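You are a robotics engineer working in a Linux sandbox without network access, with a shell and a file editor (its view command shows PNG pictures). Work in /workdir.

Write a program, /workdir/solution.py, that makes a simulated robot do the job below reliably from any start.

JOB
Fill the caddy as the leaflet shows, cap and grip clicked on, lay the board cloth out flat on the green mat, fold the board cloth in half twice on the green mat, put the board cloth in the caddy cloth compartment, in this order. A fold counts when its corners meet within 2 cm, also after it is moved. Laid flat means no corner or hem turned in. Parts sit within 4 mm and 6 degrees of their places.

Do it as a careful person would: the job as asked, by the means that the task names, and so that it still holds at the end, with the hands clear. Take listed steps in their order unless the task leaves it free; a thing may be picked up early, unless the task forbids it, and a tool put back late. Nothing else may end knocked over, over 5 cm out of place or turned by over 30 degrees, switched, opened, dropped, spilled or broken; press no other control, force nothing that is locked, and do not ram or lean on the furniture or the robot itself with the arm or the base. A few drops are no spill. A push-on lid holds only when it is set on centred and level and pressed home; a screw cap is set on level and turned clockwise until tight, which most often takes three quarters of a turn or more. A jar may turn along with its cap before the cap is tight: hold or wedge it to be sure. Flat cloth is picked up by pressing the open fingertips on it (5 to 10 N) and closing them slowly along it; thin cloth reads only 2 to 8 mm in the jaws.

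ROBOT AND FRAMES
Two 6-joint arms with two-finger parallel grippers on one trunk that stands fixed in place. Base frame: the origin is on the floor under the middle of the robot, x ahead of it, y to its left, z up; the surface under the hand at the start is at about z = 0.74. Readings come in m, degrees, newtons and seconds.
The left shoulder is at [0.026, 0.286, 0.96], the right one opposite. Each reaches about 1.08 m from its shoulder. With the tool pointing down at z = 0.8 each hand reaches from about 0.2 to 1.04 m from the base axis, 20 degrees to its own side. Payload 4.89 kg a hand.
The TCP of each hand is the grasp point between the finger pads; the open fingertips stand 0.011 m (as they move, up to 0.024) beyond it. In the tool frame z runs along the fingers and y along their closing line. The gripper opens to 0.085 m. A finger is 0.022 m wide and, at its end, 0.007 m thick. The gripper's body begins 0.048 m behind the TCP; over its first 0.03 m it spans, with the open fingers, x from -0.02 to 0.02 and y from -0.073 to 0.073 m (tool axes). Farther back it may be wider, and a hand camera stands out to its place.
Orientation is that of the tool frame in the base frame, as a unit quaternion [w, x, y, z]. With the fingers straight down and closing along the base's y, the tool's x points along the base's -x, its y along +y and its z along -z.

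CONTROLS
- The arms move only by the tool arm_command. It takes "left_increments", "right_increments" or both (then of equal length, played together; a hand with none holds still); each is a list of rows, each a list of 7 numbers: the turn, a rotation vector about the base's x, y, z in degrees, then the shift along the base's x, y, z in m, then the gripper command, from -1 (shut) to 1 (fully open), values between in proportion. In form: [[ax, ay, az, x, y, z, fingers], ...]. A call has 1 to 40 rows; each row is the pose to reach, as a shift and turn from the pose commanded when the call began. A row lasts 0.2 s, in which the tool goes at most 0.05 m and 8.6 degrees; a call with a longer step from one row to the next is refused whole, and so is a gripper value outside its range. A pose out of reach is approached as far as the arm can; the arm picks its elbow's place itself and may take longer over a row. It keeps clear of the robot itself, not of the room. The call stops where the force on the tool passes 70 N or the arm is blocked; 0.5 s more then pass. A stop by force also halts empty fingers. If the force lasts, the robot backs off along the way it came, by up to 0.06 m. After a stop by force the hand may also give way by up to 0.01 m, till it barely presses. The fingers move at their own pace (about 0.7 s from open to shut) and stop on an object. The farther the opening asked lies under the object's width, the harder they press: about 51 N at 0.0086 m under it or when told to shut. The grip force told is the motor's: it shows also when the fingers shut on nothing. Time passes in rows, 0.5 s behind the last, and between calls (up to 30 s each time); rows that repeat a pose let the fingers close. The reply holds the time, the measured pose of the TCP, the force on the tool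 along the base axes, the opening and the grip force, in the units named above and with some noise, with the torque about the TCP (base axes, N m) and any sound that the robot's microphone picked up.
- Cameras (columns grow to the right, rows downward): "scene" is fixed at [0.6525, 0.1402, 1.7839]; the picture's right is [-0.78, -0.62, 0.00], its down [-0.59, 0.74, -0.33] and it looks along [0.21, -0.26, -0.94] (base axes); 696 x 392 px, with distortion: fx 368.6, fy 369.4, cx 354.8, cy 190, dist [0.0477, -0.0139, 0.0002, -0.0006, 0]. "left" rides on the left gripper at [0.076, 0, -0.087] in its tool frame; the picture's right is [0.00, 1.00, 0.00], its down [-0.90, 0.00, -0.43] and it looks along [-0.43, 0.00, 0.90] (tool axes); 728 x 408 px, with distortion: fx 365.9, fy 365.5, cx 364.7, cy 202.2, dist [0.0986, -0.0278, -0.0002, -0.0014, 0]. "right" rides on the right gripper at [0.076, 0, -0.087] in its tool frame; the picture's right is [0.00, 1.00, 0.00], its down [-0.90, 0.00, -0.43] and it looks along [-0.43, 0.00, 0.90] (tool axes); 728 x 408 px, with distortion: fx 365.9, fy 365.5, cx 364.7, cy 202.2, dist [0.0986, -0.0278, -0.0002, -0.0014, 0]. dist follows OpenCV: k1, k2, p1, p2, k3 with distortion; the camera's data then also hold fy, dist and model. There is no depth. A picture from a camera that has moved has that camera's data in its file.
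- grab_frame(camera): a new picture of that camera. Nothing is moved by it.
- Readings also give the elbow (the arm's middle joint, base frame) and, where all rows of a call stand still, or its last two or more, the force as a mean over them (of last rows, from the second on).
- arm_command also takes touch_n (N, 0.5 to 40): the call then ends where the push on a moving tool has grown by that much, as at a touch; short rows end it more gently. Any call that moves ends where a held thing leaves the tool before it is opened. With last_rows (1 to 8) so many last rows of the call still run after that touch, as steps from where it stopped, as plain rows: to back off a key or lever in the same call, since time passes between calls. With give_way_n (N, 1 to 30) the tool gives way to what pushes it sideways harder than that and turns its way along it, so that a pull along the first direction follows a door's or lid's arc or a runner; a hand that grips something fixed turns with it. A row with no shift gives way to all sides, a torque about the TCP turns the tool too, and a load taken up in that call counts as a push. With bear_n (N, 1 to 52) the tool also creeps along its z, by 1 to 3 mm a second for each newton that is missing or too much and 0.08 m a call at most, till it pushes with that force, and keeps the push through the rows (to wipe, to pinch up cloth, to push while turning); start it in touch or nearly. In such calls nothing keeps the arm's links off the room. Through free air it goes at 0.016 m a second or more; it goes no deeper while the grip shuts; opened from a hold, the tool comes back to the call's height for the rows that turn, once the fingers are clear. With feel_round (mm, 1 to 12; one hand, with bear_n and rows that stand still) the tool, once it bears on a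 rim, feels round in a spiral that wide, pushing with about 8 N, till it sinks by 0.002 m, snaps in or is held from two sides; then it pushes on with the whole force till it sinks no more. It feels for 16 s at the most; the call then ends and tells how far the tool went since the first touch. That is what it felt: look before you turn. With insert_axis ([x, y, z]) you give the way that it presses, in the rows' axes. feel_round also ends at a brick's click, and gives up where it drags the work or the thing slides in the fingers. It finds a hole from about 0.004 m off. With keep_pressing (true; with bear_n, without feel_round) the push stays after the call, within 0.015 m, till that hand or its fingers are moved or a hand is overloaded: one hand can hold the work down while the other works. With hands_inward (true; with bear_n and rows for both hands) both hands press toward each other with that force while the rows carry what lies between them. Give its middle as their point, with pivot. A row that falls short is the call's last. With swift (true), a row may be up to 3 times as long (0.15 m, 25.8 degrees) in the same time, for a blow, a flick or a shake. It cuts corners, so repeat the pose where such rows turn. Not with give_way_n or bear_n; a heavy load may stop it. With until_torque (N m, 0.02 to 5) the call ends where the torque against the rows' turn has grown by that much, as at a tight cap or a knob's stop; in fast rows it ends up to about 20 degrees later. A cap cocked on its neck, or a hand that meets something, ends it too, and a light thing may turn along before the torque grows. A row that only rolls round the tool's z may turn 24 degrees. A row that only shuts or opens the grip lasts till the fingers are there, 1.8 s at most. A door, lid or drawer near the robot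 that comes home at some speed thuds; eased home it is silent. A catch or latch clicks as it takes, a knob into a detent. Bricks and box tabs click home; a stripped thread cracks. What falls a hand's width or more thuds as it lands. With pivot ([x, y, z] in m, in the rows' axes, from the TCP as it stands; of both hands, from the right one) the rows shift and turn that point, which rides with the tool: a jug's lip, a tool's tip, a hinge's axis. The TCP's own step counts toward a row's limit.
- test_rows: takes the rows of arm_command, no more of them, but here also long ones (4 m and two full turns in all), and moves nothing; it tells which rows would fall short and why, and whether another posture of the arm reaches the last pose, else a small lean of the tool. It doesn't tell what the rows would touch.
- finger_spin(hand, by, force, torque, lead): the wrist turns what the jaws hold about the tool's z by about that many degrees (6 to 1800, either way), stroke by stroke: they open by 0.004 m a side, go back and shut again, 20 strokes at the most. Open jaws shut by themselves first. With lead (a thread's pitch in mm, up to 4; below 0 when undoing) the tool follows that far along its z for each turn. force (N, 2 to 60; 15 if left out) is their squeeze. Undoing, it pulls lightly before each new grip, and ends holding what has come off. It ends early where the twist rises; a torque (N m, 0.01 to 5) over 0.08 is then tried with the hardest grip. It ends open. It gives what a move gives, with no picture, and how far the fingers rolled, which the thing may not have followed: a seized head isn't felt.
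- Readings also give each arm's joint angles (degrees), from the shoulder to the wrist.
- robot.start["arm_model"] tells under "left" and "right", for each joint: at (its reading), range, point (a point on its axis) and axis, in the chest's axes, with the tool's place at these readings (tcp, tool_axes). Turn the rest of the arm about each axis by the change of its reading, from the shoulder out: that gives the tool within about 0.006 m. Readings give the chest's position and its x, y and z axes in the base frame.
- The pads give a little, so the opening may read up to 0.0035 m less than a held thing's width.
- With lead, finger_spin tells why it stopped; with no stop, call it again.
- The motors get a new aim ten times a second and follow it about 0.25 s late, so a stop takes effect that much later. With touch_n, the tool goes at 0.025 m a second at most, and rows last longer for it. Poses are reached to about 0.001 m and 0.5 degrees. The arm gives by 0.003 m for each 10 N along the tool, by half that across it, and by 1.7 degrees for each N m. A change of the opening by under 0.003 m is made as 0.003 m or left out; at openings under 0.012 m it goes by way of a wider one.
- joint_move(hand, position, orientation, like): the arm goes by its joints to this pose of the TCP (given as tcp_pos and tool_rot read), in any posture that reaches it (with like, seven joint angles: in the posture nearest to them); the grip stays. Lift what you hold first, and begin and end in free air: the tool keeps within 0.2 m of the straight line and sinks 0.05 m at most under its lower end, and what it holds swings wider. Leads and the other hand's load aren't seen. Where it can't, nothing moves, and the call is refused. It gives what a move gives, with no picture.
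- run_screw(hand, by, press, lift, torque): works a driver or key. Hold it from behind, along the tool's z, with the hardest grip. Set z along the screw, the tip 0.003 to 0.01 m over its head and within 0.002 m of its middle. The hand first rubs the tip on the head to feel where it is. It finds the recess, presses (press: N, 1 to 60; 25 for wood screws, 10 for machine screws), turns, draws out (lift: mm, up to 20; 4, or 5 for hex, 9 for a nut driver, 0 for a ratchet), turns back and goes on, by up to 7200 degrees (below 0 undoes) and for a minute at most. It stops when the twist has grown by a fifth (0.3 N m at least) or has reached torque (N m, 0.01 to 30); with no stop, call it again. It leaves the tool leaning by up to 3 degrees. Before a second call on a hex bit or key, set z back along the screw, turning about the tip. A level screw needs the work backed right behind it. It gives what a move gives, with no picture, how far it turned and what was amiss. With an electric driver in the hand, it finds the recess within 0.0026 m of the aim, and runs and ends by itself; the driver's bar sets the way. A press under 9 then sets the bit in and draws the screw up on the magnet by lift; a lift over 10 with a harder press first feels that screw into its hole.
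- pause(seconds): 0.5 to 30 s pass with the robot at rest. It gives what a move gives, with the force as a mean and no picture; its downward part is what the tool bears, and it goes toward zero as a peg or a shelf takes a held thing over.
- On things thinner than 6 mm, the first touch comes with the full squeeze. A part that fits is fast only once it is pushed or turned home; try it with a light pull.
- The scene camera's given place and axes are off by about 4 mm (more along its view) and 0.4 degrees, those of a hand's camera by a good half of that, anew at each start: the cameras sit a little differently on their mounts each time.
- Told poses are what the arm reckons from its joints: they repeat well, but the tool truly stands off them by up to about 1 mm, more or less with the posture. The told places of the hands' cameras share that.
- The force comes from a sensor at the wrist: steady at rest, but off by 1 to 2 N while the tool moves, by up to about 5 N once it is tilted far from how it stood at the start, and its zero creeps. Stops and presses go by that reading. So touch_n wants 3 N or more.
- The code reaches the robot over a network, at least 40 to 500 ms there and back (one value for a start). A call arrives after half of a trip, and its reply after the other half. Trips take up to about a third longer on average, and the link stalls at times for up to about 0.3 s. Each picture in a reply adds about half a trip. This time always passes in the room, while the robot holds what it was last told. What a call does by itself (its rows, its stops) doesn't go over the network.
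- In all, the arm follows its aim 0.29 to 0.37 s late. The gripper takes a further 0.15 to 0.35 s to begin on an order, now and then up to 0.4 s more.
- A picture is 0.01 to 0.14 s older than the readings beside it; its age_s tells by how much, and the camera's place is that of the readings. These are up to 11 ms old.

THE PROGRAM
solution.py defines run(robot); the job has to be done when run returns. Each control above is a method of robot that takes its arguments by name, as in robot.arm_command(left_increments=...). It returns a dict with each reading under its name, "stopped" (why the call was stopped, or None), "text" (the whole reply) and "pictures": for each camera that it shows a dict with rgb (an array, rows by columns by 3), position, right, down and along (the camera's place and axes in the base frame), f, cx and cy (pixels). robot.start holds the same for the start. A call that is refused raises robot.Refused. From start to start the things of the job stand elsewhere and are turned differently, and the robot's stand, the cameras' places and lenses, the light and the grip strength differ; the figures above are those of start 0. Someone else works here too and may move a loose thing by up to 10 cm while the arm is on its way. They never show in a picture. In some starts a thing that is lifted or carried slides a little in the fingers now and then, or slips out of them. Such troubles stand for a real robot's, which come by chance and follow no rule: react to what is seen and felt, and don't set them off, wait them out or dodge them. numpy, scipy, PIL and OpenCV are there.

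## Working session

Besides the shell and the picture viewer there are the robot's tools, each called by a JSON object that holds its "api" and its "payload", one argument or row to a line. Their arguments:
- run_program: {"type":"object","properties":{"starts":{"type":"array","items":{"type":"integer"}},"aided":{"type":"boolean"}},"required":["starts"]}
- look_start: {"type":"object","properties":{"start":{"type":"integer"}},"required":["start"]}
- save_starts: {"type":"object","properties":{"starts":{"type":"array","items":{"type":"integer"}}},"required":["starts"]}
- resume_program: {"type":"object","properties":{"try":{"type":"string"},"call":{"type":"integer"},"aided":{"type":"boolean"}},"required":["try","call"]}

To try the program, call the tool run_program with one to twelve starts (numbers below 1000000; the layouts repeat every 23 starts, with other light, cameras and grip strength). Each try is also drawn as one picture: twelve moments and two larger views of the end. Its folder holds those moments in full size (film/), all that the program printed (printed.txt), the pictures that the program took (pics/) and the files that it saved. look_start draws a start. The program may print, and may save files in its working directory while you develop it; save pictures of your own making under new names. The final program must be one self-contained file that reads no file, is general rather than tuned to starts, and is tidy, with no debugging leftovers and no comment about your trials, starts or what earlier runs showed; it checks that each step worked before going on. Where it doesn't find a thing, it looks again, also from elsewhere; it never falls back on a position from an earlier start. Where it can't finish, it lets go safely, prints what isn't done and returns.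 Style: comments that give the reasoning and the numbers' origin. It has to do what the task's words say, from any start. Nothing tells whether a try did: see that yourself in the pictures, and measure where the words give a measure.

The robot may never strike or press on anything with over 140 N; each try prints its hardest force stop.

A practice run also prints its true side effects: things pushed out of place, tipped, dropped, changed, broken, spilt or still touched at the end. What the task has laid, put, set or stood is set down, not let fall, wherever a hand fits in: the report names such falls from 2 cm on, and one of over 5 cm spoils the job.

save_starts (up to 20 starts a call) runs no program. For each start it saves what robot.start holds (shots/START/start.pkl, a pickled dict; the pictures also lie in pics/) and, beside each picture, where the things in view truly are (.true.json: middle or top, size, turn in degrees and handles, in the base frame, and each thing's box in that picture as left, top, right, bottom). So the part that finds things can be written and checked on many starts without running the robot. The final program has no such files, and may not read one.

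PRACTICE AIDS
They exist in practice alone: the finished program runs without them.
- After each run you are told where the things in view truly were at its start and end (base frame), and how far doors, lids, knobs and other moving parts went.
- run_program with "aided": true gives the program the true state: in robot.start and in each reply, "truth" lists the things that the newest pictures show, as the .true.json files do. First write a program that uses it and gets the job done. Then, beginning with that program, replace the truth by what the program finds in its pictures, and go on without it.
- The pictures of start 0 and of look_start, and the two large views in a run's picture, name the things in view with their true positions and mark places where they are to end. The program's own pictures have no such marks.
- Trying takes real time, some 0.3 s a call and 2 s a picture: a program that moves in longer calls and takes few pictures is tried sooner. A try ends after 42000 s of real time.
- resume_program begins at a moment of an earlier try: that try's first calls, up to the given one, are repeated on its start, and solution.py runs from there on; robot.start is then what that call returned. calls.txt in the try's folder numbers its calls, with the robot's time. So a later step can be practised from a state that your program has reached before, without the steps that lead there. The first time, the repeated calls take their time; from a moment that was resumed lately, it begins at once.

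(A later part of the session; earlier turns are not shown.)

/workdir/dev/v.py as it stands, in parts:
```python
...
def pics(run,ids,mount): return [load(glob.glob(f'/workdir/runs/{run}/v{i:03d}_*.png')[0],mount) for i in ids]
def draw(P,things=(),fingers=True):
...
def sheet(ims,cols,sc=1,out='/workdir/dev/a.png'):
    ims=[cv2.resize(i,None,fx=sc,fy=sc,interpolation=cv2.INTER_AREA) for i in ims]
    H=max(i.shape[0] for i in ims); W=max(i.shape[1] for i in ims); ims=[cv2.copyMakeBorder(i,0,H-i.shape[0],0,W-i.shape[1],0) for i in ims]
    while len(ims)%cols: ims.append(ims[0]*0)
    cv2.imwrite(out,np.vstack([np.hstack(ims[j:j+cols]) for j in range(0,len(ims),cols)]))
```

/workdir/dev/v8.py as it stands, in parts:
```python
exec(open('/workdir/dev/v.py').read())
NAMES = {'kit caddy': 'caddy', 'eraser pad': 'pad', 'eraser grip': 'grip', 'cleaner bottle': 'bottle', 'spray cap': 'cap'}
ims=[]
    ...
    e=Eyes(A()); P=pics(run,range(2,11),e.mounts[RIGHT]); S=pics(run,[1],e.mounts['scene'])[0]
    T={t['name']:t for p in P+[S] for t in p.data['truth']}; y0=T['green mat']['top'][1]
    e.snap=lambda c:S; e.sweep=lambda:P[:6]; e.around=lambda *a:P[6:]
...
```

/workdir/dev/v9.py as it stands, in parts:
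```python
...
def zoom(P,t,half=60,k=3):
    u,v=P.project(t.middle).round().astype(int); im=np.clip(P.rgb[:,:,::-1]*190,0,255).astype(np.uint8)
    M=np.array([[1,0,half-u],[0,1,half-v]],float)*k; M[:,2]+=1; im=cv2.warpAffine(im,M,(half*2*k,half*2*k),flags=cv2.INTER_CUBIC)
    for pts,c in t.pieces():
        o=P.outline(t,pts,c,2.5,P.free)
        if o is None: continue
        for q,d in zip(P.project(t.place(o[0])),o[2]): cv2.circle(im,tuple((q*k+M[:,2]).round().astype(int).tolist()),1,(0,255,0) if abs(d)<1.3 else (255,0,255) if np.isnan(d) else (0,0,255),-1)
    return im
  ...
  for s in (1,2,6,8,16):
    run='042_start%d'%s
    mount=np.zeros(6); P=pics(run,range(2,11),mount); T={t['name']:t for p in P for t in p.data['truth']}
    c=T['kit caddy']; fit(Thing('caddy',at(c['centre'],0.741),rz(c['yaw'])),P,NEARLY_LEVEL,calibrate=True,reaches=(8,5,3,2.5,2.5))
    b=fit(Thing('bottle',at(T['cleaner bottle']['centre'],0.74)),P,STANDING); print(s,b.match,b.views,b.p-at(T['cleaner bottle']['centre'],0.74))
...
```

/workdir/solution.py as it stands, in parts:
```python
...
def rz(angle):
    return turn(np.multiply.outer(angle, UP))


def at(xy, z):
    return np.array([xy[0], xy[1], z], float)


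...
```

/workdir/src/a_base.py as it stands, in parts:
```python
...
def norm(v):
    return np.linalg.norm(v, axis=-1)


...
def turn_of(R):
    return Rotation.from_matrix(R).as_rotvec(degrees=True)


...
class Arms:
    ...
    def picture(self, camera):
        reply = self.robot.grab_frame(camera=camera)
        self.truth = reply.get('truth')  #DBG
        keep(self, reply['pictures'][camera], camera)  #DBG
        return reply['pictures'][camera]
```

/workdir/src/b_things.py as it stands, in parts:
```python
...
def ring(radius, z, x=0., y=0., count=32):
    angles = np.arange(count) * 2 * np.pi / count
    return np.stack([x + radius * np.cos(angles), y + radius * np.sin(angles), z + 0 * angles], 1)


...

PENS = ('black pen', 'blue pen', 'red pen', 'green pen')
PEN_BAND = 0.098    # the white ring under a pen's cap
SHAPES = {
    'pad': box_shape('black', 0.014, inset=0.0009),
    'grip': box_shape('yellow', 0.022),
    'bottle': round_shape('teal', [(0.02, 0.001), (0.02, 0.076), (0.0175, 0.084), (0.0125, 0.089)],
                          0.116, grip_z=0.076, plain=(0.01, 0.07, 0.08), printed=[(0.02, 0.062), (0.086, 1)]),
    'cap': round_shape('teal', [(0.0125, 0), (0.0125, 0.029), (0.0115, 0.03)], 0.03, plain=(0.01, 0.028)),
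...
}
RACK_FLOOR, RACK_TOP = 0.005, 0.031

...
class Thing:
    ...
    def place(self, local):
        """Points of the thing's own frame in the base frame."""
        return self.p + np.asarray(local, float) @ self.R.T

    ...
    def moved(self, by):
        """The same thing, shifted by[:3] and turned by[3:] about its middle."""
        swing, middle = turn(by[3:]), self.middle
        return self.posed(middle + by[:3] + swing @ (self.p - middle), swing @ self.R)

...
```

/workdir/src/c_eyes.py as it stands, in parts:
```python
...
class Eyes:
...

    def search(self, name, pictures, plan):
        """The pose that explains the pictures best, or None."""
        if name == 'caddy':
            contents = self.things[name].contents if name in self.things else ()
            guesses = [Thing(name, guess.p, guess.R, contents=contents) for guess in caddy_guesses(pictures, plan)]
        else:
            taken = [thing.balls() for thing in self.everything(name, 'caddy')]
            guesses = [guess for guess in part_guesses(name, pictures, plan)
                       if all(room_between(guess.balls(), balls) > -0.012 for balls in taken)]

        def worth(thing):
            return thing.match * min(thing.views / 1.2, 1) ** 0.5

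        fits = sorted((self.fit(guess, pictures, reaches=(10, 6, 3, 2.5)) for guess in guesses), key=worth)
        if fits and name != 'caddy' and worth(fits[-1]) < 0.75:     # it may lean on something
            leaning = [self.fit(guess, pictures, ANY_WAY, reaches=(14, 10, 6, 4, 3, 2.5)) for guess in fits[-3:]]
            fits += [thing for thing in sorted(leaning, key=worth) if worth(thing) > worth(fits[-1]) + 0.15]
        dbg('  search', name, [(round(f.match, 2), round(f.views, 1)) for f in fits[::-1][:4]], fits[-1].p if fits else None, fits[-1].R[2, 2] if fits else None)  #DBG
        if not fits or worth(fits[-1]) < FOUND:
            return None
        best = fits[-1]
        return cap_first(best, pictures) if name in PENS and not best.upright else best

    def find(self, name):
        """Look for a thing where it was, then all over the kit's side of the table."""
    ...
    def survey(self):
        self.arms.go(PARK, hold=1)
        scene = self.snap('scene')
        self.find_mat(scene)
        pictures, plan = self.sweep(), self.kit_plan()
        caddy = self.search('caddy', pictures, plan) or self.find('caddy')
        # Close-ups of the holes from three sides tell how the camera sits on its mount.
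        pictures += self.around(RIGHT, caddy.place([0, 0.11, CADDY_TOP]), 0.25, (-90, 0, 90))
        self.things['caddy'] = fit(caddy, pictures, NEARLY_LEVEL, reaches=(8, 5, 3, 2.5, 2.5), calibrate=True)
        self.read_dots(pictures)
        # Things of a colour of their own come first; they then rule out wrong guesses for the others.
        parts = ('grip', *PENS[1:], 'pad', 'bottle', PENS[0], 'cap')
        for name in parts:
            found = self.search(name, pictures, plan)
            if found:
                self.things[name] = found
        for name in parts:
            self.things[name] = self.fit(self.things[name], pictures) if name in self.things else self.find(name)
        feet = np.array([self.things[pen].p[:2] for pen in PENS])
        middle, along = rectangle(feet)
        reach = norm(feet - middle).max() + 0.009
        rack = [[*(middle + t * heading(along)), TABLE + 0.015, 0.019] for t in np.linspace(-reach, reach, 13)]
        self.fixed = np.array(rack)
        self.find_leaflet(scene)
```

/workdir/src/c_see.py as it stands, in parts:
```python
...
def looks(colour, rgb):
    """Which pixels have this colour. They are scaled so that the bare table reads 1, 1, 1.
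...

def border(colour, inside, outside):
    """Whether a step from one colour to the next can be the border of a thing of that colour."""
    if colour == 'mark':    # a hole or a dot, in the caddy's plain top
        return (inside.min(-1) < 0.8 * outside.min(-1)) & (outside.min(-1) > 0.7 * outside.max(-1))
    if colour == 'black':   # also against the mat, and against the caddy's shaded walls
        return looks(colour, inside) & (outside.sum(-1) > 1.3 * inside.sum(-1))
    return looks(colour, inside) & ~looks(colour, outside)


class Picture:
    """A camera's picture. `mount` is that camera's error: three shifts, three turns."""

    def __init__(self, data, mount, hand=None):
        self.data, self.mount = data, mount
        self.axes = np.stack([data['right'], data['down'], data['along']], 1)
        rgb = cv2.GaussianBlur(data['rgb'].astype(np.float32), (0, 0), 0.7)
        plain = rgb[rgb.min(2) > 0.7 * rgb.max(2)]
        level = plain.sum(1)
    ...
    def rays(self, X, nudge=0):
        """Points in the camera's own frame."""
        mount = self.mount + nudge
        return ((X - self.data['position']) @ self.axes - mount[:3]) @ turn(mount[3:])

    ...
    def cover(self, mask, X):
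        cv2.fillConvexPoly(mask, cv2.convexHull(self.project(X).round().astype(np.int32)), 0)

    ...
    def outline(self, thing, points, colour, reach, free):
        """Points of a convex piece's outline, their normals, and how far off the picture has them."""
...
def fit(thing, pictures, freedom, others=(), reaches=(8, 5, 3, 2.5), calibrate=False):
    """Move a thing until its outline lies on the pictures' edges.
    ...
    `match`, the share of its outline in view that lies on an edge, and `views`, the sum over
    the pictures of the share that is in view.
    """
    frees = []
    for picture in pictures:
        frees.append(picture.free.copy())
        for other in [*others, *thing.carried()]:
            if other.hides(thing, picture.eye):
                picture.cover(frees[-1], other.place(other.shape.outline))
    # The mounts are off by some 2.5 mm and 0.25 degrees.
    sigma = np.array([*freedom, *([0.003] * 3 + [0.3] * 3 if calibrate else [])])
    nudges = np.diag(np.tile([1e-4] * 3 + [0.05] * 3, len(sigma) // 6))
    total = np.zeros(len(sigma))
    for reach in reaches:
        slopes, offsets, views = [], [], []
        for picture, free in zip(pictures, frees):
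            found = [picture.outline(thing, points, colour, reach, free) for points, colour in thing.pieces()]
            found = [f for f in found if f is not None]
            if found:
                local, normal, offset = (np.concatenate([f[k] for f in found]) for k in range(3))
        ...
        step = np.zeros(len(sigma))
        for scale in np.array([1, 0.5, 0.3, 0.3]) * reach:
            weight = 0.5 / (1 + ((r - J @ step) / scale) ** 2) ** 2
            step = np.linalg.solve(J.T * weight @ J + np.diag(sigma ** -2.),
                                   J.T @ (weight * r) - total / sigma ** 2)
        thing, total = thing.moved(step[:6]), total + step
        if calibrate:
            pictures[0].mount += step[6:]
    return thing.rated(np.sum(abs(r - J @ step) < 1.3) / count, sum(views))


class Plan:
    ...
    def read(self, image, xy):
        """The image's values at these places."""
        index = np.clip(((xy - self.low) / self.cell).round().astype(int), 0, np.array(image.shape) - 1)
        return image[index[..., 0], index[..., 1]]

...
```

View /workdir/dev/a.png

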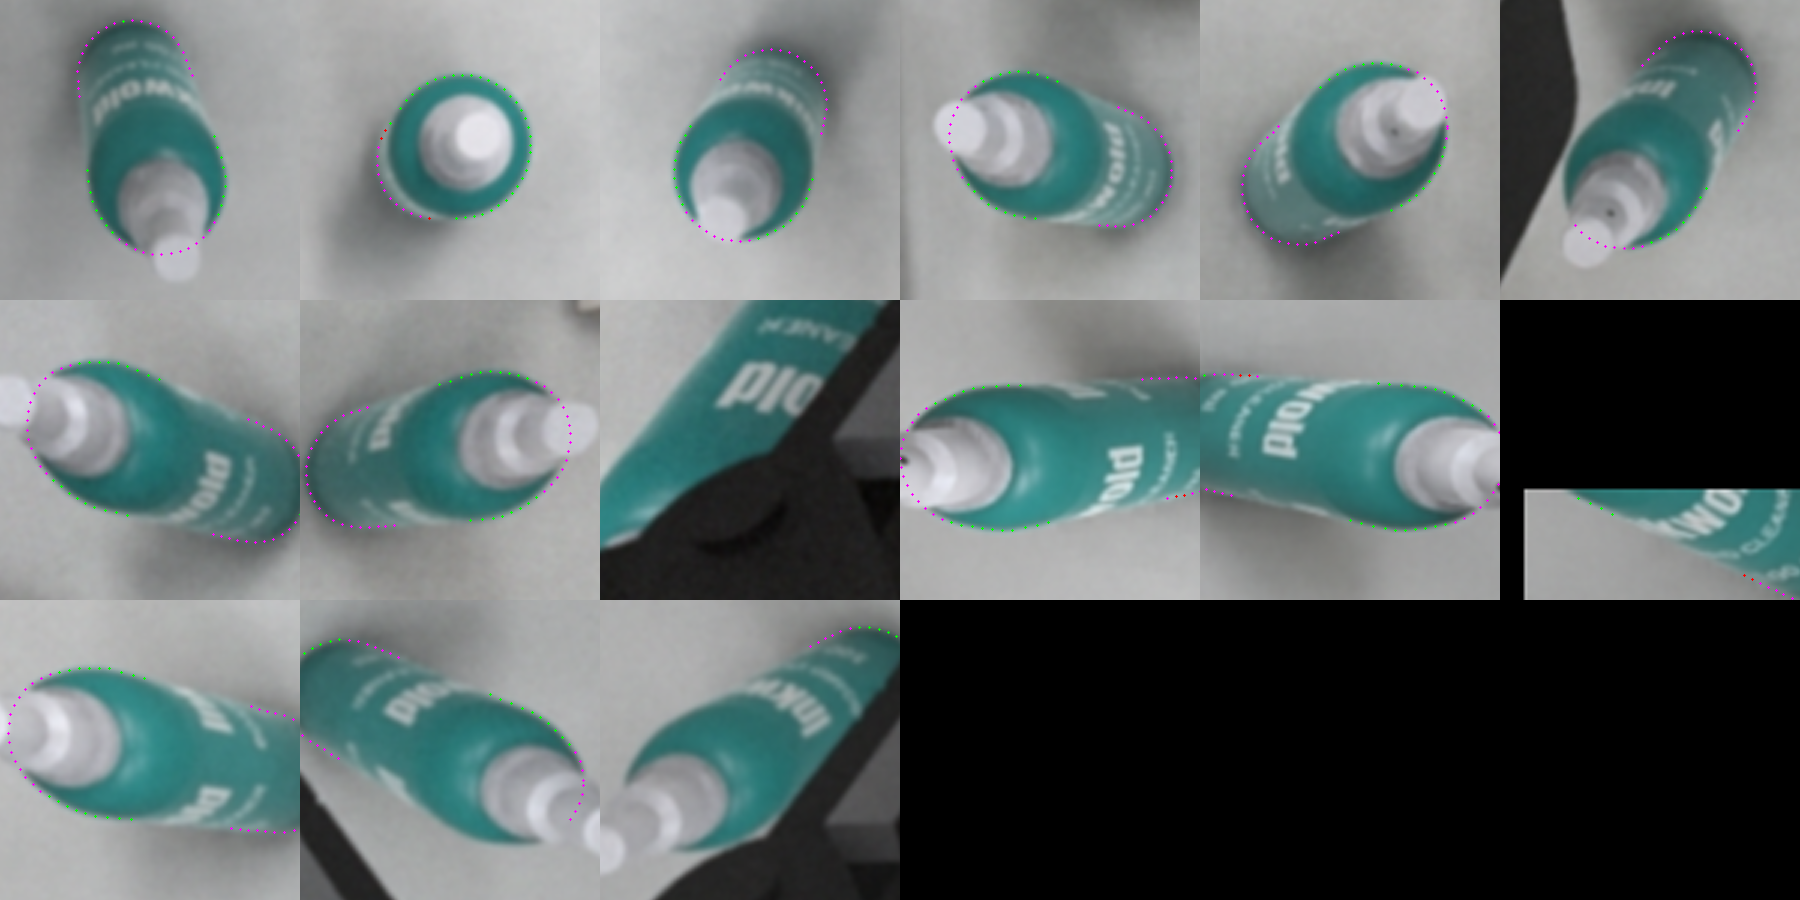

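```bash
cd /workdir && python3 - <<'EOF'
f='src/c_see.py'; s=open(f).read()
old=s[s.index("def border("):s.index("class Picture:")]
new='''def tint(colour, rgb):
    """How much of the colour there is: 0 for any grey, about 1 for the thing that has it."""
    r, g, b = np.moveaxis(rgb, -1, 0) / (rgb.sum(-1) + 0.05)
    return {'yellow': (np.minimum(r, g) - b) / 0.23, 'teal': (np.minimum(g, b) - r) / 0.2,
            'red': (r - np.maximum(g, b)) / 0.45, 'green': (g - np.maximum(r, b)) / 0.2,
            'blue': (b - np.maximum(r, g)) / 0.35, 'mat': (g - r) / 0.16}[colour]


def border(colour, inside, outside):
    """Whether a step from one colour to the next can be the border of a thing of that colour."""
    if colour == 'mark':    # a hole or a dot, in the caddy's plain top
        return (inside.min(-1) < 0.8 * outside.min(-1)) & (outside.min(-1) > 0.7 * outside.max(-1))
    if colour == 'black':   # also against the mat, and against the caddy's shaded walls
        return looks(colour, inside) & (outside.sum(-1) > 1.3 * inside.sum(-1))
    # Glossy sides, seen at a glance, keep only a third of their colour.
    return (tint(colour, inside) > 0.27) & (tint(colour, outside) < 0.55 * tint(colour, inside))


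'''
s=s.replace(old,new)
s=s.replace('''                picture.cover(frees[-1], other.place(other.shape.outline))
''','''                picture.cover(frees[-1], other.place(other.shape.outline))
        for bottle in (other for other in [thing, *others] if other.name == 'bottle'):
            picture.cover(frees[-1], bottle.place(BOTTLE_NECK))
''')
s=s.replace("abs(r - J @ step) < 1.3)","abs(r - J @ step) < 0.55 * reach)")
open(f,'w').write(s)
f='src/b_things.py'; s=open(f).read()
s=s.replace("RACK_FLOOR, RACK_TOP =","BOTTLE_NECK = np.vstack([ring(0.012, 0.089), ring(0.011, 0.103), ring(0.006, 0.116)])\nRACK_FLOOR, RACK_TOP =")
open(f,'w').write(s)
f='src/c_eyes.py'; s=open(f).read()
s=s.replace("def search(self, name, pictures, plan):","def search(self, name, pictures, plan, reaches=(10, 6, 3, 2.5)):")
s=s.replace("self.fit(guess, pictures, reaches=(10, 6, 3, 2.5)) for guess in guesses","self.fit(guess, pictures, reaches=reaches) for guess in guesses")
s=s.replace("caddy = self.search('caddy', pictures, plan) or self.find('caddy')","caddy = self.search('caddy', pictures, plan, reaches=(10, 6, 5)) or self.find('caddy')")
s=s.replace("[(round(f.match, 2), round(f.views, 1)) for f in fits[::-1][:4]]","['%.2f/%.1f' % (f.match, f.views) for f in fits[::-1][:4]]")
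open(f,'w').write(s)
EOF
python3 dev/v9.py; time python3 dev/v8.py
```

```text
1 0.8306451612903226 2.5051020408163263 [ 0.0003 -0.0001 -0.0001]
2 0.9186046511627907 3.911854835272557 [0.     0.001  0.0004]
6 0.9473684210526315 2.4693059584103105 [ 0.0026 -0.0002  0.0002]
8 0.9539473684210527 2.339606477189621 [ 0.0012  0.0001 -0.0003]
16 0.8888888888888888 1.7308519809045007 [-0.0011 -0.0005 -0.0003]
1 2.4s mat [-6.  1.] -0.1 0.77 ['bl', 'bl', 're', 'gr']
     cad 0.7/1.00/0.0 gri 0.3/1.00/0.5 blu 0.8/0.83 red 0.3/0.75 gre 1.6/0.78 pad 0.9/0.75/-0.3 bot 0.3/0.85 bla 0.3/0.71 cap 0.2/0.91
2 2.3s mat [-7.  4.] 0.4 0.78 ['bl', 'bl', 're', 'gr']
     cad 0.3/1.00/-0.2 gri 0.3/0.97/0.5 blu 1.4/0.90 red 1.5/0.86 gre 2.5/0.76 pad 1.0/0.98/0.1 bot 1.1/0.90 bla 3.5/0.80 cap 2.3/1.00
3 2.3s mat [9. 5.] 0.2 0.72 ['bl', 'bl', 're', 'gr']
     cad 0.4/1.00/0.1 gri 0.5/0.96/-0.2 blu 0.8/0.77 red 3.2/0.82 gre 0.9/0.65 pad 0.3/0.99/-0.4 bot 0.8/0.79 bla 2.9/0.72 cap 1.0/0.93
5 2.3s mat [-11.   7.] 0.1 0.64 ['bl', 'bl', 're', 'gr']
     cad 0.2/0.99/0.3 gri 0.4/0.92/0.2 blu 0.3/0.88 red 0.5/0.86 gre 0.4/0.69 pad 0.4/0.92/0.3 bot 0.7/0.90 bla 0.2/0.69 cap 0.1/1.00
6 2.3s mat [ 2. -3.] 0.1 0.7 ['bl', 'bl', 're', 'gr']
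     cad 1.0/0.99/-0.1 gri 1.9/0.95/-0.2 blu 0.5/0.81 red 1.0/0.83 gre 0.8/0.67 pad 2.5/0.99/-0.0 bot 2.5/0.95 bla 0.8/0.71 cap 1.4/1.00
8 2.3s mat [7. 3.] 0.1 0.38 ['bl', 'bl', 're', 'gr']
     cad 1.1/1.00/0.2 gri 1.3/0.99/0.2 blu 0.2/0.82 red 0.4/0.80 gre 0.5/0.74 pad 0.8/0.99/0.3 bot 1.2/0.93 bla 3.9/0.81 cap 0.9/1.00
9 2.5s mat [-1.  8.] 0.0 0.98 ['bl', 'bl', 're', 'gr']
     cad 0.8/1.00/0.5 gri 0.7/0.95/-0.2 blu 0.7/0.84 red 0.6/0.86 gre 0.7/0.73 pad 1.2/1.00/-0.3 bot 0.4/0.85 bla 0.8/0.62 cap 0.3/0.96
11 2.9s mat [-1.  6.] -0.1 0.52 ['bl', 'bl', 're', 'gr']
     cad 0.8/1.00/0.3 gri 2.6/0.98/-0.2 blu 2.0/0.67 red 3.1/0.82 bot 0.6/0.83 bla 3.8/0.78 cap 0.6/0.99 gre 2.7/0.71 pad 4.2/0.65/0.2
13 2.6s mat [ 5. -1.] -0.5 0.65 ['bl', 'bl', 're', 'gr']
     cad 0.4/1.00/0.0 gri 0.5/0.94/-0.3 blu 1.1/0.69 red 0.8/0.68 gre 1.2/0.63 pad 0.8/0.98/-0.2 bot 0.6/0.88 bla 0.9/0.61 cap 1.1/1.00Traceback (most recent call last):
  File "/workdir/dev/v8.py", line 12, in <module>
    t=time.time(); e.survey()
                   ~~~~~~~~^^
  File "<string>", line 231, in survey
  File "<string>", line 164, in find
Trouble: the pad is nowhere to be seen

real	0m29.329s
user	0m29.057s
sys	0m0.229s
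```

```bash
cd /workdir && python3 dev/v8.py 16 2>&1 | cut -c1-200 | head -12; cat > dev/v10.py <<'EOF'
__name__='x'; exec(open('/workdir/dev/v9.py').read())
ims=[]
for s,n in ((16,'pad'),(11,'pad'),(1,'pad'),(13,'black pen'),(13,'green pen'),(11,'black pen'),(3,'red pen'),(9,'black pen')):
    run='042_start%d'%s
    mount=np.zeros(6); P=pics(run,range(2,11),mount); T={t['name']:t for p in P for t in p.data['truth']}; y0=T['green mat']['top'][1]
    c=T['kit caddy']; fit(Thing('caddy',at(c['centre'],0.741),rz(c['yaw'])),P,NEARLY_LEVEL,calibrate=True,reaches=(8,5,3,2.5,2.5))
    if n=='pad': t=T['eraser pad']; b0=Thing(n,at(t['centre'],0.74),rz(t['yaw']))
    else: b0=Thing(n,[0.945,y0-0.444-0.046*['blue','green','black','red'].index(n.split()[0]),0.745],sunk=0.028)
    b=fit(b0,P,STANDING); print(s,n,b.match,b.views,(b.p-b0.p)*1000)
    Q=sorted(P,key=lambda p:-(p.outline(b,b.shape.outline,'teal',2.5,p.free) or [0]*4)[3])[:3]
    ims+=[zoom(p,b,50,3) if n!='pad' else zoom(p,b,75,2) for p in Q]
sheet(ims,6)
EOF
python3 dev/v10.py
```

```text
  search caddy ['1.00/5.0', '1.00/5.0', '1.00/5.0', '0.30/2.0'] [ 0.8598 -0.0502  0.7391] 0.9999906449401545
  search grip ['0.77/2.1'] [ 0.7328 -0.4978  0.7396] 0.9999999909779491
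  search blue pen ['0.72/2.4'] [ 0.9438 -0.3365  0.7448] 0.9999999649046478
  search red pen ['0.90/3.0', '0.68/3.0'] [ 0.9406 -0.4738  0.7437] 0.9995268109915061
  search green pen ['0.73/2.3'] [ 0.9436 -0.3827  0.745 ] 0.9999999998470636
  search pad ['0.59/2.5', '0.08/5.7', '0.00/4.1'] [ 0.7088 -0.3703  0.7403] 0.9999999942536913
  search bottle ['0.85/1.8', '0.15/2.1', '0.10/1.0', '0.08/1.7'] [ 1.0947 -0.4285  0.7397] 0.9999999891455708
  search black pen ['0.61/3.0', '0.35/1.3', '0.21/1.6', '0.21/2.2'] [ 0.9436 -0.4289  0.7449] 0.9999999995617085
  search cap ['0.95/4.4', '0.45/4.3', '0.44/4.3'] [ 1.0294 -0.3317  0.7393] 0.9999999948332429
  search pad ['0.59/2.5', '0.18/2.7', '0.00/3.0'] [ 0.7088 -0.3703  0.7403] 0.9999999942536913
Traceback (most recent call last):
  File "/workdir/dev/v8.py", line 12, in <module>
16 pad 0.6588235294117647 2.4457893544028524 [-1.2822 -1.4858  0.3118]
11 pad 0.7026315789473684 3.3715658637533634 [-0.4204  0.6444 -0.0854]
1 pad 0.75 1.5820202020202019 [ 0.8825  0.4798 -0.1197]
13 black pen 0.6233766233766234 3.0 [-0.4987  0.5817 -0.0036]
13 green pen 0.7 2.2666666666666666 [-0.5117  0.4335 -0.0379]
11 black pen 0.6794871794871795 3.0 [-0.7416  0.7298 -0.1322]
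3 red pen 0.7721518987341772 3.0 [-0.2365 -0.0773 -0.2016]
9 black pen 0.6351351351351351 3.0 [-0.7151  0.0779  0.104 ]
```

View /workdir/dev/a.png

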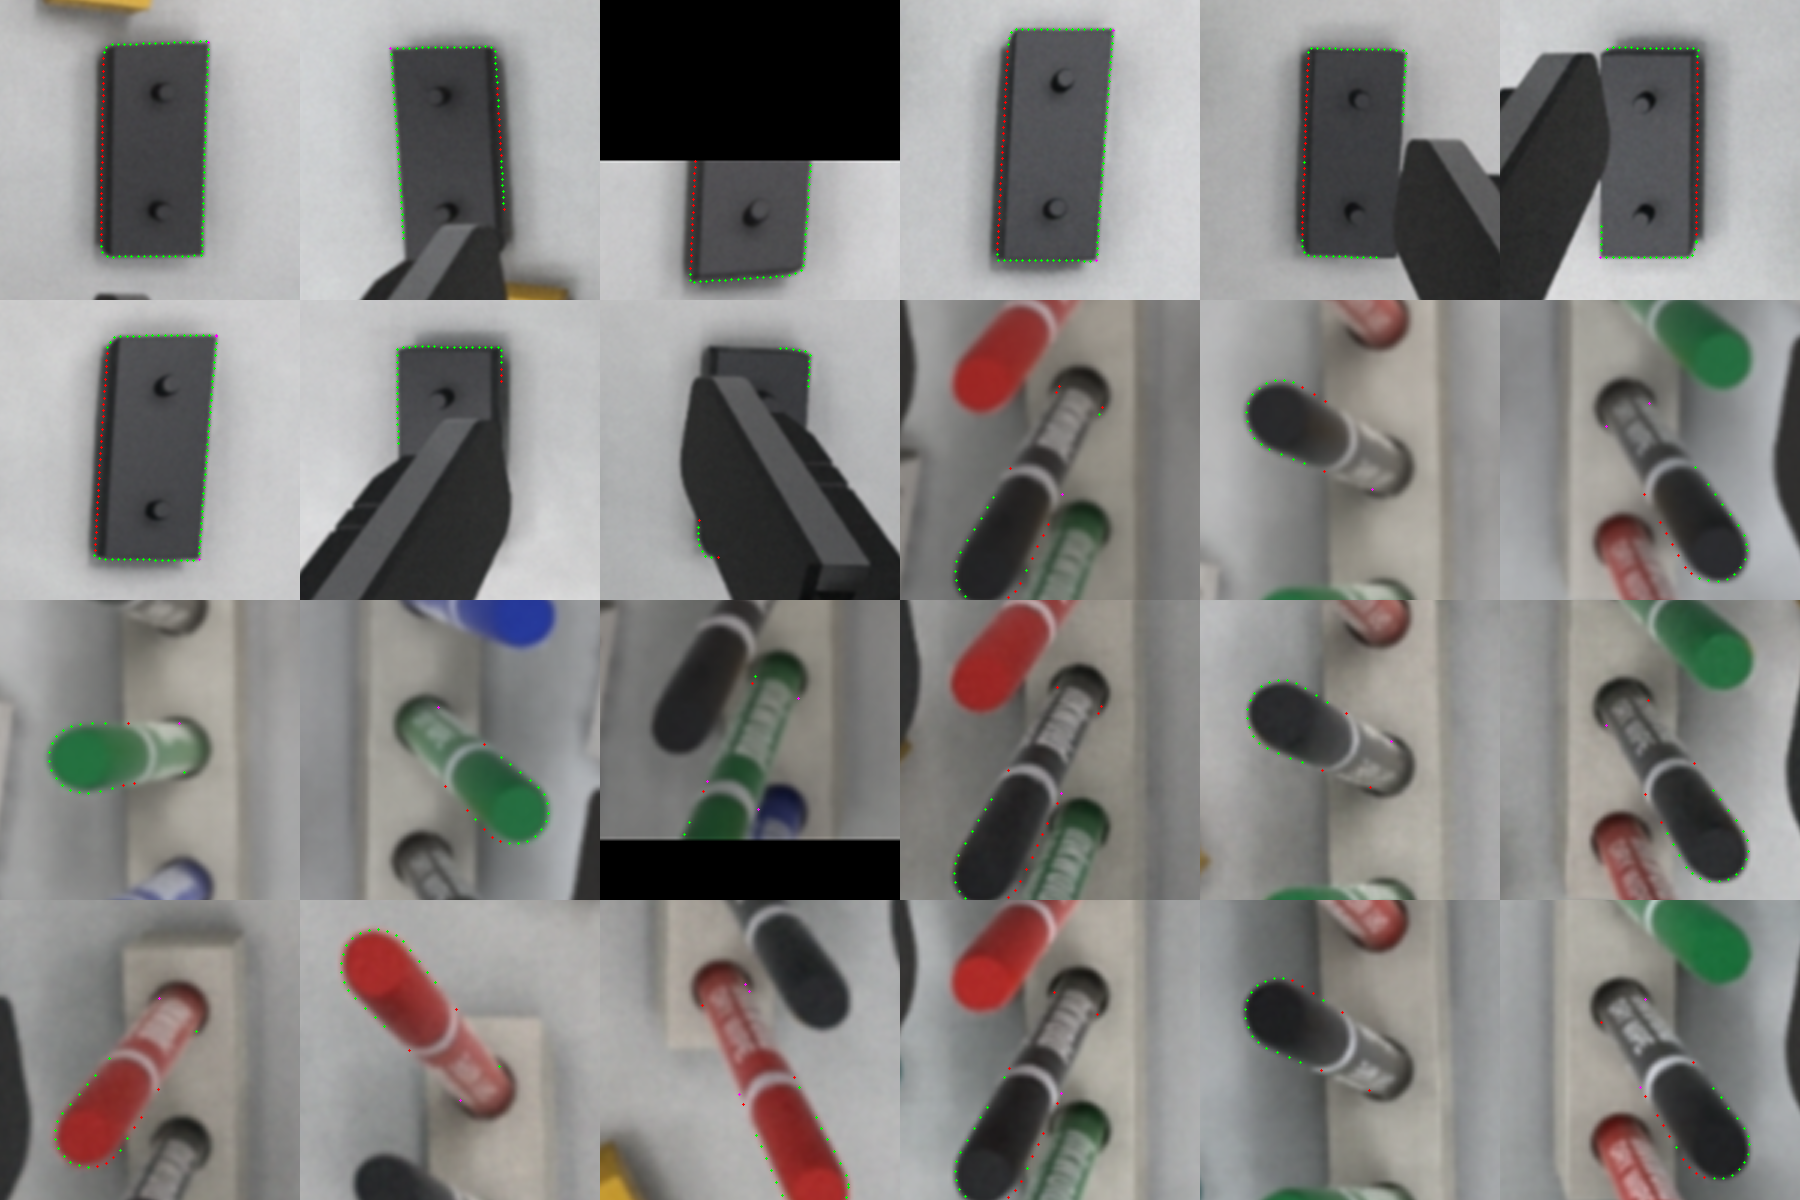

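```bash
cd /workdir && cat > dev/v11.py <<'EOF'
exec(open('/workdir/dev/v.py').read())
from collections import defaultdict
R=defaultdict(list)
for s in (1,2,3,5,6,8,9,11,13,16,21):
    run='042_start%d'%s
    mount=np.zeros(6); P=pics(run,range(2,11),mount); T={t['name']:t for p in P for t in p.data['truth']}; y0=T['green mat']['top'][1]
    c=T['kit caddy']; fit(Thing('caddy',at(c['centre'],0.741),rz(c['yaw'])),P,NEARLY_LEVEL,calibrate=True,reaches=(8,5,3,2.5,2.5))
    th=[Thing(n,at(T[k]['centre'],0.74),rz(T[k]['yaw'])) for n,k in (('pad','eraser pad'),('grip','eraser grip'),('bottle','cleaner bottle'),('cap','spray cap'))]
    th+=[Thing(n+' pen',[0.945,y0-0.444-0.046*k,0.745],sunk=0.028) for k,n in enumerate(['blue','green','black','red'])]
    for b0 in th:
        b=fit(b0,P,STANDING,reaches=(8,5,4))
        for p in P:
            o=p.outline(b,b.shape.outline,b.shape.colour,4,p.free)
            if o is None: continue
            d=p.rays(b.place(o[0]))[:,2]/p.data['f']*1000
            for l,r in zip(o[0],o[2]*d):
                if b.shape.length: key=(b.name,'long' if abs(l[0])<0.05 else 'end','top' if l[2]>0.0135 else 'mid' if l[2]>0.004 else 'bot')
                else: key=(b.name[-3:],round(l[2]/0.01)*10)
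                R[key].append(r)
for k in sorted(R): v=np.array(R[k]); print(k,len(v),'nan %.2f'%np.isnan(v).mean(),np.nanpercentile(v,[16,50,84]).round(2))
EOF
python3 dev/v11.py
```

```text
('cap', 0) 531 nan 0.02 [-0.71 -0.35 -0.07]
('cap', 10) 120 nan 0.00 [-0.66 -0.31 -0.04]
('cap', 20) 109 nan 0.00 [-0.39 -0.09  0.18]
('cap', 30) 470 nan 0.00 [-0.8  -0.43 -0.05]
('grip', 'end', 'bot') 383 nan 0.01 [-1.72 -0.38 -0.  ]
('grip', 'end', 'mid') 68 nan 0.00 [-0.57 -0.2   0.03]
('grip', 'end', 'top') 641 nan 0.00 [-0.5  -0.16  0.03]
('grip', 'long', 'bot') 885 nan 0.00 [-0.79 -0.33  0.07]
('grip', 'long', 'top') 830 nan 0.00 [-0.4  -0.18 -0.04]
('pad', 'end', 'bot') 397 nan 0.00 [-0.33 -0.07  0.23]
('pad', 'end', 'mid') 315 nan 0.00 [-0.46  0.08  3.37]
('pad', 'end', 'top') 697 nan 0.02 [-0.18  0.03  0.22]
('pad', 'long', 'bot') 904 nan 0.00 [-0.29  0.03  3.35]
('pad', 'long', 'mid') 194 nan 0.00 [0.06 0.18 0.31]
('pad', 'long', 'top') 1129 nan 0.00 [-0.16  0.05  0.32]
('pen', 30) 372 nan 0.20 [-1.26  0.23  2.28]
('pen', 90) 303 nan 0.17 [-2.67 -1.78 -0.87]
('pen', 100) 76 nan 0.00 [-1.35 -0.64 -0.15]
('pen', 110) 324 nan 0.00 [-1.13 -0.47 -0.1 ]
('pen', 120) 300 nan 0.00 [-0.94 -0.45 -0.08]
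('pen', 130) 1535 nan 0.00 [-0.77 -0.3   0.12]
('tle', 0) 907 nan 0.06 [-0.7  -0.1   0.27]
('tle', 10) 159 nan 0.07 [-2.46 -1.47  0.2 ]
('tle', 20) 77 nan 0.05 [-2.13 -1.25  0.31]
('tle', 60) 30 nan 0.03 [-0.93 -0.53 -0.35]
('tle', 70) 116 nan 0.02 [-0.58 -0.2   0.01]
('tle', 80) 749 nan 0.29 [-0.37 -0.13  0.09]
```

```bash
cd /workdir && cat > dev/v10.py <<'EOF'
__name__='x'; exec(open('/workdir/dev/v9.py').read())
ims=[]
for s,n in ((16,'pad'),(11,'pad'),(13,'pad'),(3,'pad'),(9,'pad'),(21,'pad')):
    run='042_start%d'%s
    mount=np.zeros(6); P=pics(run,range(2,11),mount); T={t['name']:t for p in P for t in p.data['truth']}; y0=T['green mat']['top'][1]
    c=T['kit caddy']; fit(Thing('caddy',at(c['centre'],0.741),rz(c['yaw'])),P,NEARLY_LEVEL,calibrate=True,reaches=(8,5,3,2.5,2.5))
    t=T['eraser pad']; b0=Thing(n,at(t['centre'],0.74),rz(t['yaw']))
    b=fit(b0,P,STANDING); print(s,n,b.match,b.views,(b.p-b0.p)*1000,t)
    Q=sorted(P,key=lambda p:-(p.outline(b,b.shape.outline,'teal',2.5,p.free) or [0]*4)[3])[:1]
    for p in Q: p.rgb=p.rgb*1.8
    ims+=[zoom(p,b,70,4) for p in Q]
sheet(ims,3)
EOF
python3 dev/v10.py
```

```text
16 pad 0.6588235294117647 2.4457893544028524 [-1.2822 -1.4858  0.3118] {'name': 'eraser pad', 'centre': [0.708, -0.369, 0.751], 'size': [0.109, 0.047, 0.023], 'yaw': -89.0, 'tilt': 0, 'foot_top_z': [0.74, 0.763]}
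11 pad 0.7026315789473684 3.3715658637533634 [-0.4204  0.6444 -0.0854] {'name': 'eraser pad', 'centre': [0.756, -0.466, 0.751], 'size': [0.109, 0.047, 0.023], 'yaw': 89.0, 'tilt': 0, 'foot_top_z': [0.74, 0.763]}
13 pad 0.9837728194726166 4.174940132943513 [0.5059 0.5766 0.4049] {'name': 'eraser pad', 'centre': [0.7, -0.323, 0.751], 'size': [0.109, 0.047, 0.023], 'yaw': -18.0, 'tilt': 0, 'foot_top_z': [0.74, 0.763]}
3 pad 0.9945504087193461 3.0930315580009737 [ 0.2663 -0.0933  0.2403] {'name': 'eraser pad', 'centre': [0.697, -0.271, 0.751], 'size': [0.109, 0.047, 0.023], 'yaw': -45.0, 'tilt': 0, 'foot_top_z': [0.74, 0.763]}
9 pad 1.0 2.2634184471078687 [-1.2353 -0.0526  0.2835] {'name': 'eraser pad', 'centre': [0.653, -0.49, 0.751], 'size': [0.109, 0.047, 0.023], 'yaw': -156.0, 'tilt': 0, 'foot_top_z': [0.74, 0.763]}
21 pad 0.8958904109589041 3.6296296296296298 [ 0.3827 -0.0561  0.4288] {'name': 'eraser pad', 'centre': [0.782, -0.405, 0.751], 'size': [0.109, 0.047, 0.023], 'yaw': 174.0, 'tilt': 0, 'foot_top_z': [0.74, 0.763]}
```

View /workdir/dev/a.png

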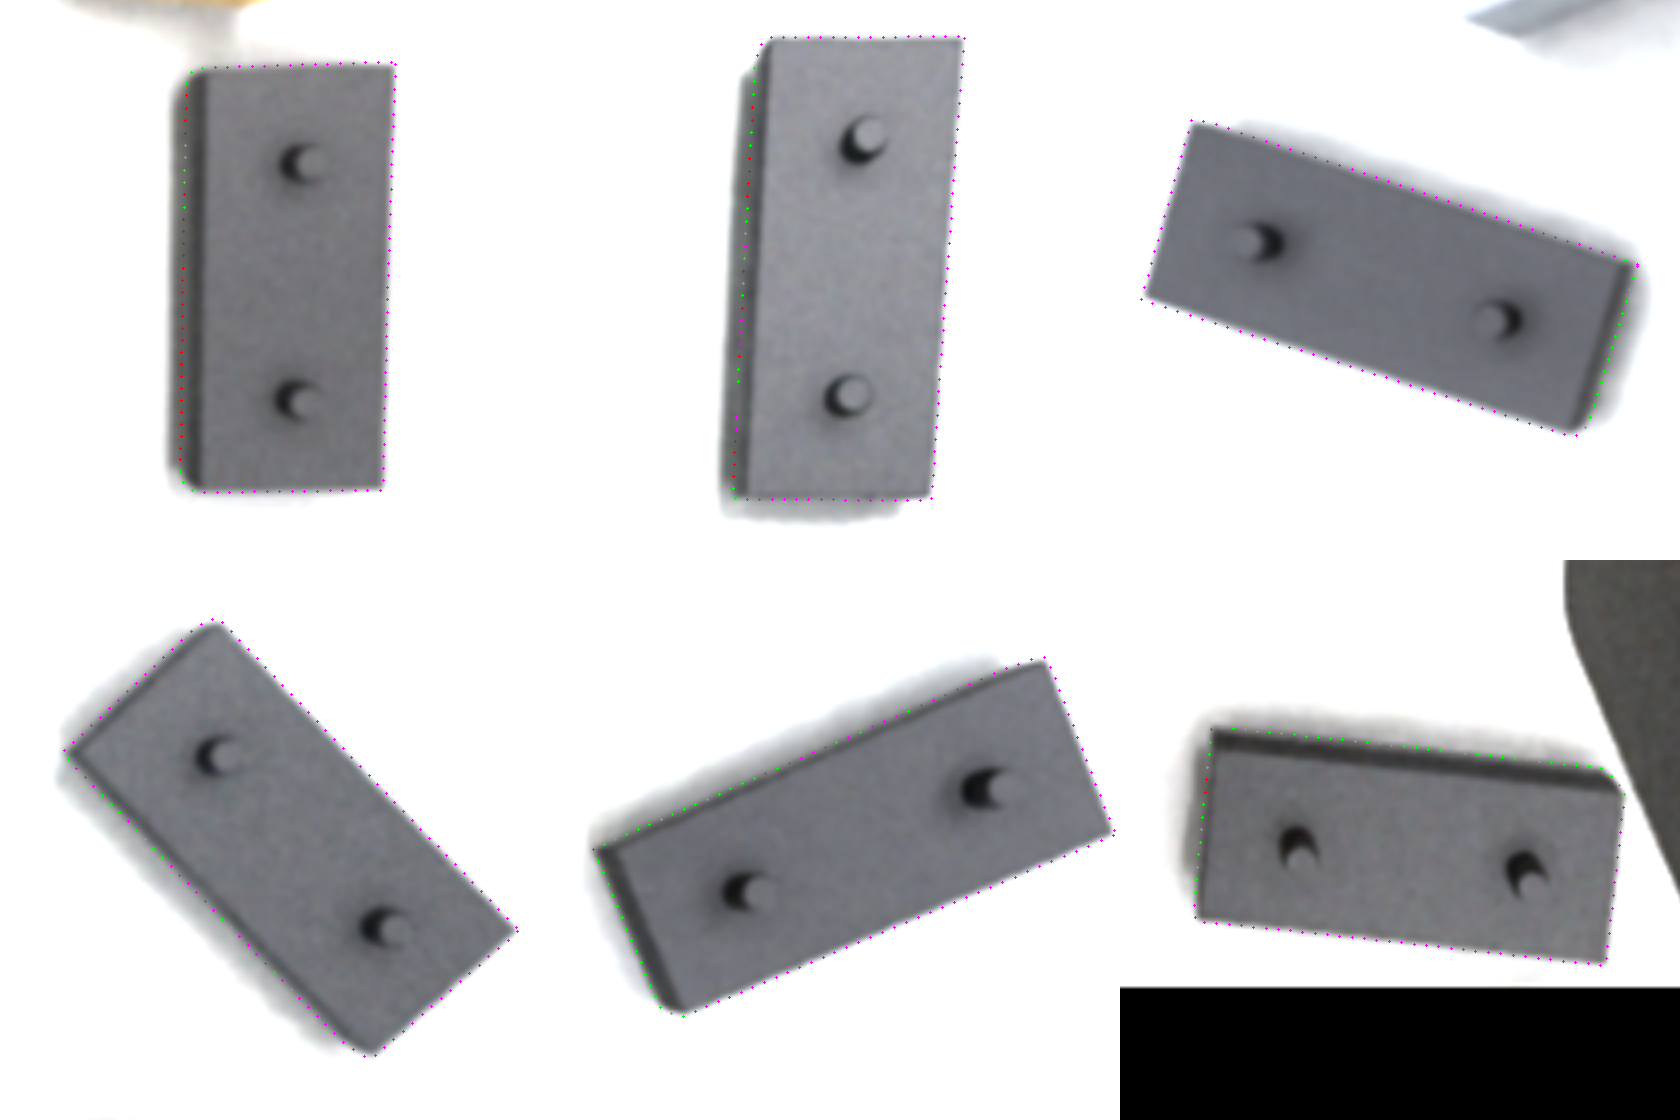

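```bash
cd /workdir && cat > dev/v12.py <<'EOF'
__name__='x'; exec(open('/workdir/dev/v9.py').read())
from collections import defaultdict
import re
RR=defaultdict(list); ims=[]
for run in ('041_start22','041_start7','041_start0'):
    mount=np.zeros(6); P=pics(run,[1,2,3,4],mount); T={t['name']:t for p in P for t in p.data['truth']}
    c=T['kit caddy']; fit(Thing('caddy',at(c['centre'],0.741),rz(c['yaw'])),P,NEARLY_LEVEL,calibrate=True,reaches=(8,5,3,2.5,2.5))
    L=open(f'/workdir/runs/{run}/log.txt').read().split('\n')
    for i,l in enumerate(L):
        if 'inhand' not in l: continue
        name=re.search('inhand (.*) tool',l).group(1); p=pics(run,[int(re.search(r'v(\d+)',L[i-1]).group(1))],mount)[0]; st=p.data['state']; tcp=np.array(st['right_tcp_pos'])
        if st['right_finger_gap']<SHAPES[name].width-0.005: continue
        t=min((t for t in p.data['truth'] if 'tilt' in t),key=lambda t:norm(t['centre']-tcp))
        b0=Thing(name,at(t['centre'],t['centre'][2]-(0.0115 if name=='pad' else SHAPES[name].height/2)),rz(t['yaw']))
        b=fit(b0.moved(np.array([0,0,0.004,0,0,0])),[p],IN_HAND,reaches=(14,8,5,3,2.5))
        print(run[4:],name,'%.2f %.2f'%(b.match,b.views),((b.p-b0.p)*1000).round(1),turn_of(b.R@b0.R.T).round(1))
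        o=p.outline(b,b.shape.outline,b.shape.colour,4,p.free); d=p.rays(b.place(o[0]))[:,2]/p.data['f']*1000
        if not b.shape.length:
            for q,r in zip(o[0],o[2]*d): RR[(name[-3:],round(q[2]/0.01)*10)].append(r)
        if run=='041_start22': ims.append(draw(p,[b])[:,180:550])
for k in sorted(RR): v=np.array(RR[k]); print(k,len(v),'nan %.2f'%np.isnan(v).mean(),np.nanpercentile(v,[16,50,84]).round(2))
sheet(ims[1:16],5,1)
EOF
python3 dev/v12.py 2>&1 | cut -c1-120
```

```text
  return _nanquantile_unchecked(
start22 pad 0.95 0.54 [0.2 0.7 0.6] [ 0.2  0.1 -0.5]
start22 pad 0.95 0.54 [0.2 0.3 0.8] [-0.3 -0.  -0.5]
start22 pad 0.99 0.54 [ 1.2 -0.7  0.1] [-0.3  0.1 -0.4]
start22 grip 1.00 0.41 [ 1.4  0.4 -1.4] [ 0.2  0.2 -0.1]
start22 grip 1.00 0.41 [ 0.8  0.  -0.5] [ 0.1  0.1 -0.1]
start22 bottle 0.96 0.42 [ 2.1  0.9 -2.8] [ 0.2 -0.6  0. ]
start22 bottle 1.00 0.44 [ 1.2  1.  -2.3] [ 0.3 -0.4 -0. ]
start22 cap 1.00 0.24 [0.3 0.8 0.6] [ 0.1 -0.1  0. ]
start22 cap 0.91 0.20 [-0.3  0.8  1.4] [0.1 0.  0. ]
start22 black pen 0.96 0.46 [ 0.4 -0.9  0.2] [-0.4  0.2 -0. ]
start22 black pen 0.56 0.49 [ 0.   0.4 -2.4] [-0.   0.1 -0. ]
start22 blue pen 1.00 0.47 [ 1.1 -0.4 -1.9] [-0.3 -0.   0. ]
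start22 blue pen 0.93 0.46 [ 0.2  0.5 -0.5] [ 0.1 -0.1 -0. ]
start22 red pen 0.95 0.44 [ 0.8 -0.3  0.6] [-0.1 -0.2  0. ]
start22 red pen 0.97 0.51 [ 0.1  0.1 -4.8] [ 0.1 -0.3 -0. ]
start22 green pen 0.95 0.46 [0.7 0.2 0. ] [-0.1 -0.2 -0. ]
start22 green pen 0.54 0.44 [-0.1  0.3  1.8] [ 0.1 -0.1 -0. ]
start7 pad 0.95 0.54 [0.1 0.3 1.3] [-0.4 -0.5  0.3]
start7 pad 1.00 0.54 [-0.4  0.3  1.4] [-0.2  0.1  0.4]
start7 grip 1.00 0.41 [-0.1  0.7  0.7] [0.5 0.  0.1]
start7 grip 1.00 0.42 [-0.1 -0.   0.4] [ 0.1 -0.  -0. ]
start7 bottle 0.93 0.44 [ 1.7 -0.3 -2. ] [-0.1 -0.5  0. ]
start7 bottle 1.00 0.44 [ 1.6  0.6 -0. ] [ 0.2 -0.5  0. ]
start7 cap 0.96 0.22 [0.1 0.6 1.9] [ 0.1 -0.  -0. ]
start7 cap 0.92 0.22 [-0.1  0.   0.5] [ 0.  0. -0.]
start7 black pen 0.95 0.46 [ 0.5 -0.8  0.4] [-0.3  0.  -0. ]
start7 black pen 0.55 0.51 [ 0.   0.7 -8. ] [ 0.2 -0.  -0. ]
start7 blue pen 0.98 0.45 [ 0.7 -0.6 -0.8] [-0.2 -0.2  0. ]
start7 blue pen 0.85 0.45 [ 0.6 -0.2  0.3] [-0.1 -0.2  0. ]
start7 red pen 0.95 0.46 [ 0.4 -0.6 -0.3] [-0.4 -0.1  0. ]
start7 red pen 0.96 0.45 [ 0.1 -0.5 -0.1] [-0.1 -0.   0. ]
start7 green pen 0.95 0.46 [ 0.5 -0.4  0.6] [-0.2 -0.1 -0. ]
start7 green pen 0.60 0.45 [-0.4 -0.3 -1. ] [ 0.  -0.1 -0. ]
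start0 pad 0.98 0.38 [-0.   0.1 -0. ] [-0.   0.   0.3]
start0 pad 0.95 0.54 [ 0.1 -0.9  0.1] [-0.9  0.2 -0.4]
start0 pad 0.93 0.55 [2.  1.7 1.7] [-0.9  1.2 -0.9]
start0 grip 1.00 0.40 [ 1.9  0.3 -1.3] [ 0.1  0.3 -0.5]
start0 grip 1.00 0.41 [ 1.   1.6 -1. ] [-0.1  0.2  0.2]
start0 cap 1.00 0.21 [0.3 1.1 2.6] [ 0.1 -0.  -0. ]
start0 cap 0.95 0.21 [0.2 0.8 2. ] [ 0.1 -0.  -0. ]
start0 black pen 0.94 0.45 [ 1.  -0.5  1.4] [-0.2 -0.3 -0. ]
start0 black pen 0.43 0.51 [-0.4  0.1 -7.4] [-0.3  0.4 -0. ]
start0 blue pen 0.98 0.44 [ 1.5 -0.   2.3] [-0.  -0.4  0. ]
start0 blue pen 0.75 0.44 [0.4 0.5 3. ] [ 0.2 -0.1  0. ]
start0 red pen 0.94 0.44 [1.1 0.4 2.6] [ 0.1 -0.3 -0. ]
start0 red pen 0.98 0.44 [0.5 0.5 2.6] [ 0.1 -0.2 -0. ]
start0 green pen 0.94 0.44 [1.  1.3 1.3] [ 0.3 -0.3 -0. ]
start0 green pen 0.69 0.44 [-0.1  1.2  2.7] [ 0.4  0.  -0. ]
('cap', 0) 140 nan 0.04 [-0.05 -0.    0.04]
('cap', 30) 1 nan 0.00 [-0.34 -0.34 -0.34]
('pen', 0) 467 nan 0.00 [-0.25 -0.02  0.14]
('pen', 10) 270 nan 0.00 [-0.54 -0.22 -0.05]
('pen', 20) 270 nan 0.00 [-0.57 -0.19 -0.09]
('pen', 30) 268 nan 0.12 [-0.74 -0.17 -0.01]
('pen', 90) 56 nan 0.14 [-0.66  0.01  0.12]
('tle', 0) 165 nan 0.00 [-0.19 -0.04  0.05]
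('tle', 10) 36 nan 0.00 [-0.74 -0.15 -0.11]
('tle', 20) 20 nan 0.10 [-0.4  -0.04  0.12]
('tle', 80) 1 nan 1.00 [nan nan nan]
('tle', 90) 2 nan 1.00 [nan nan nan]
```

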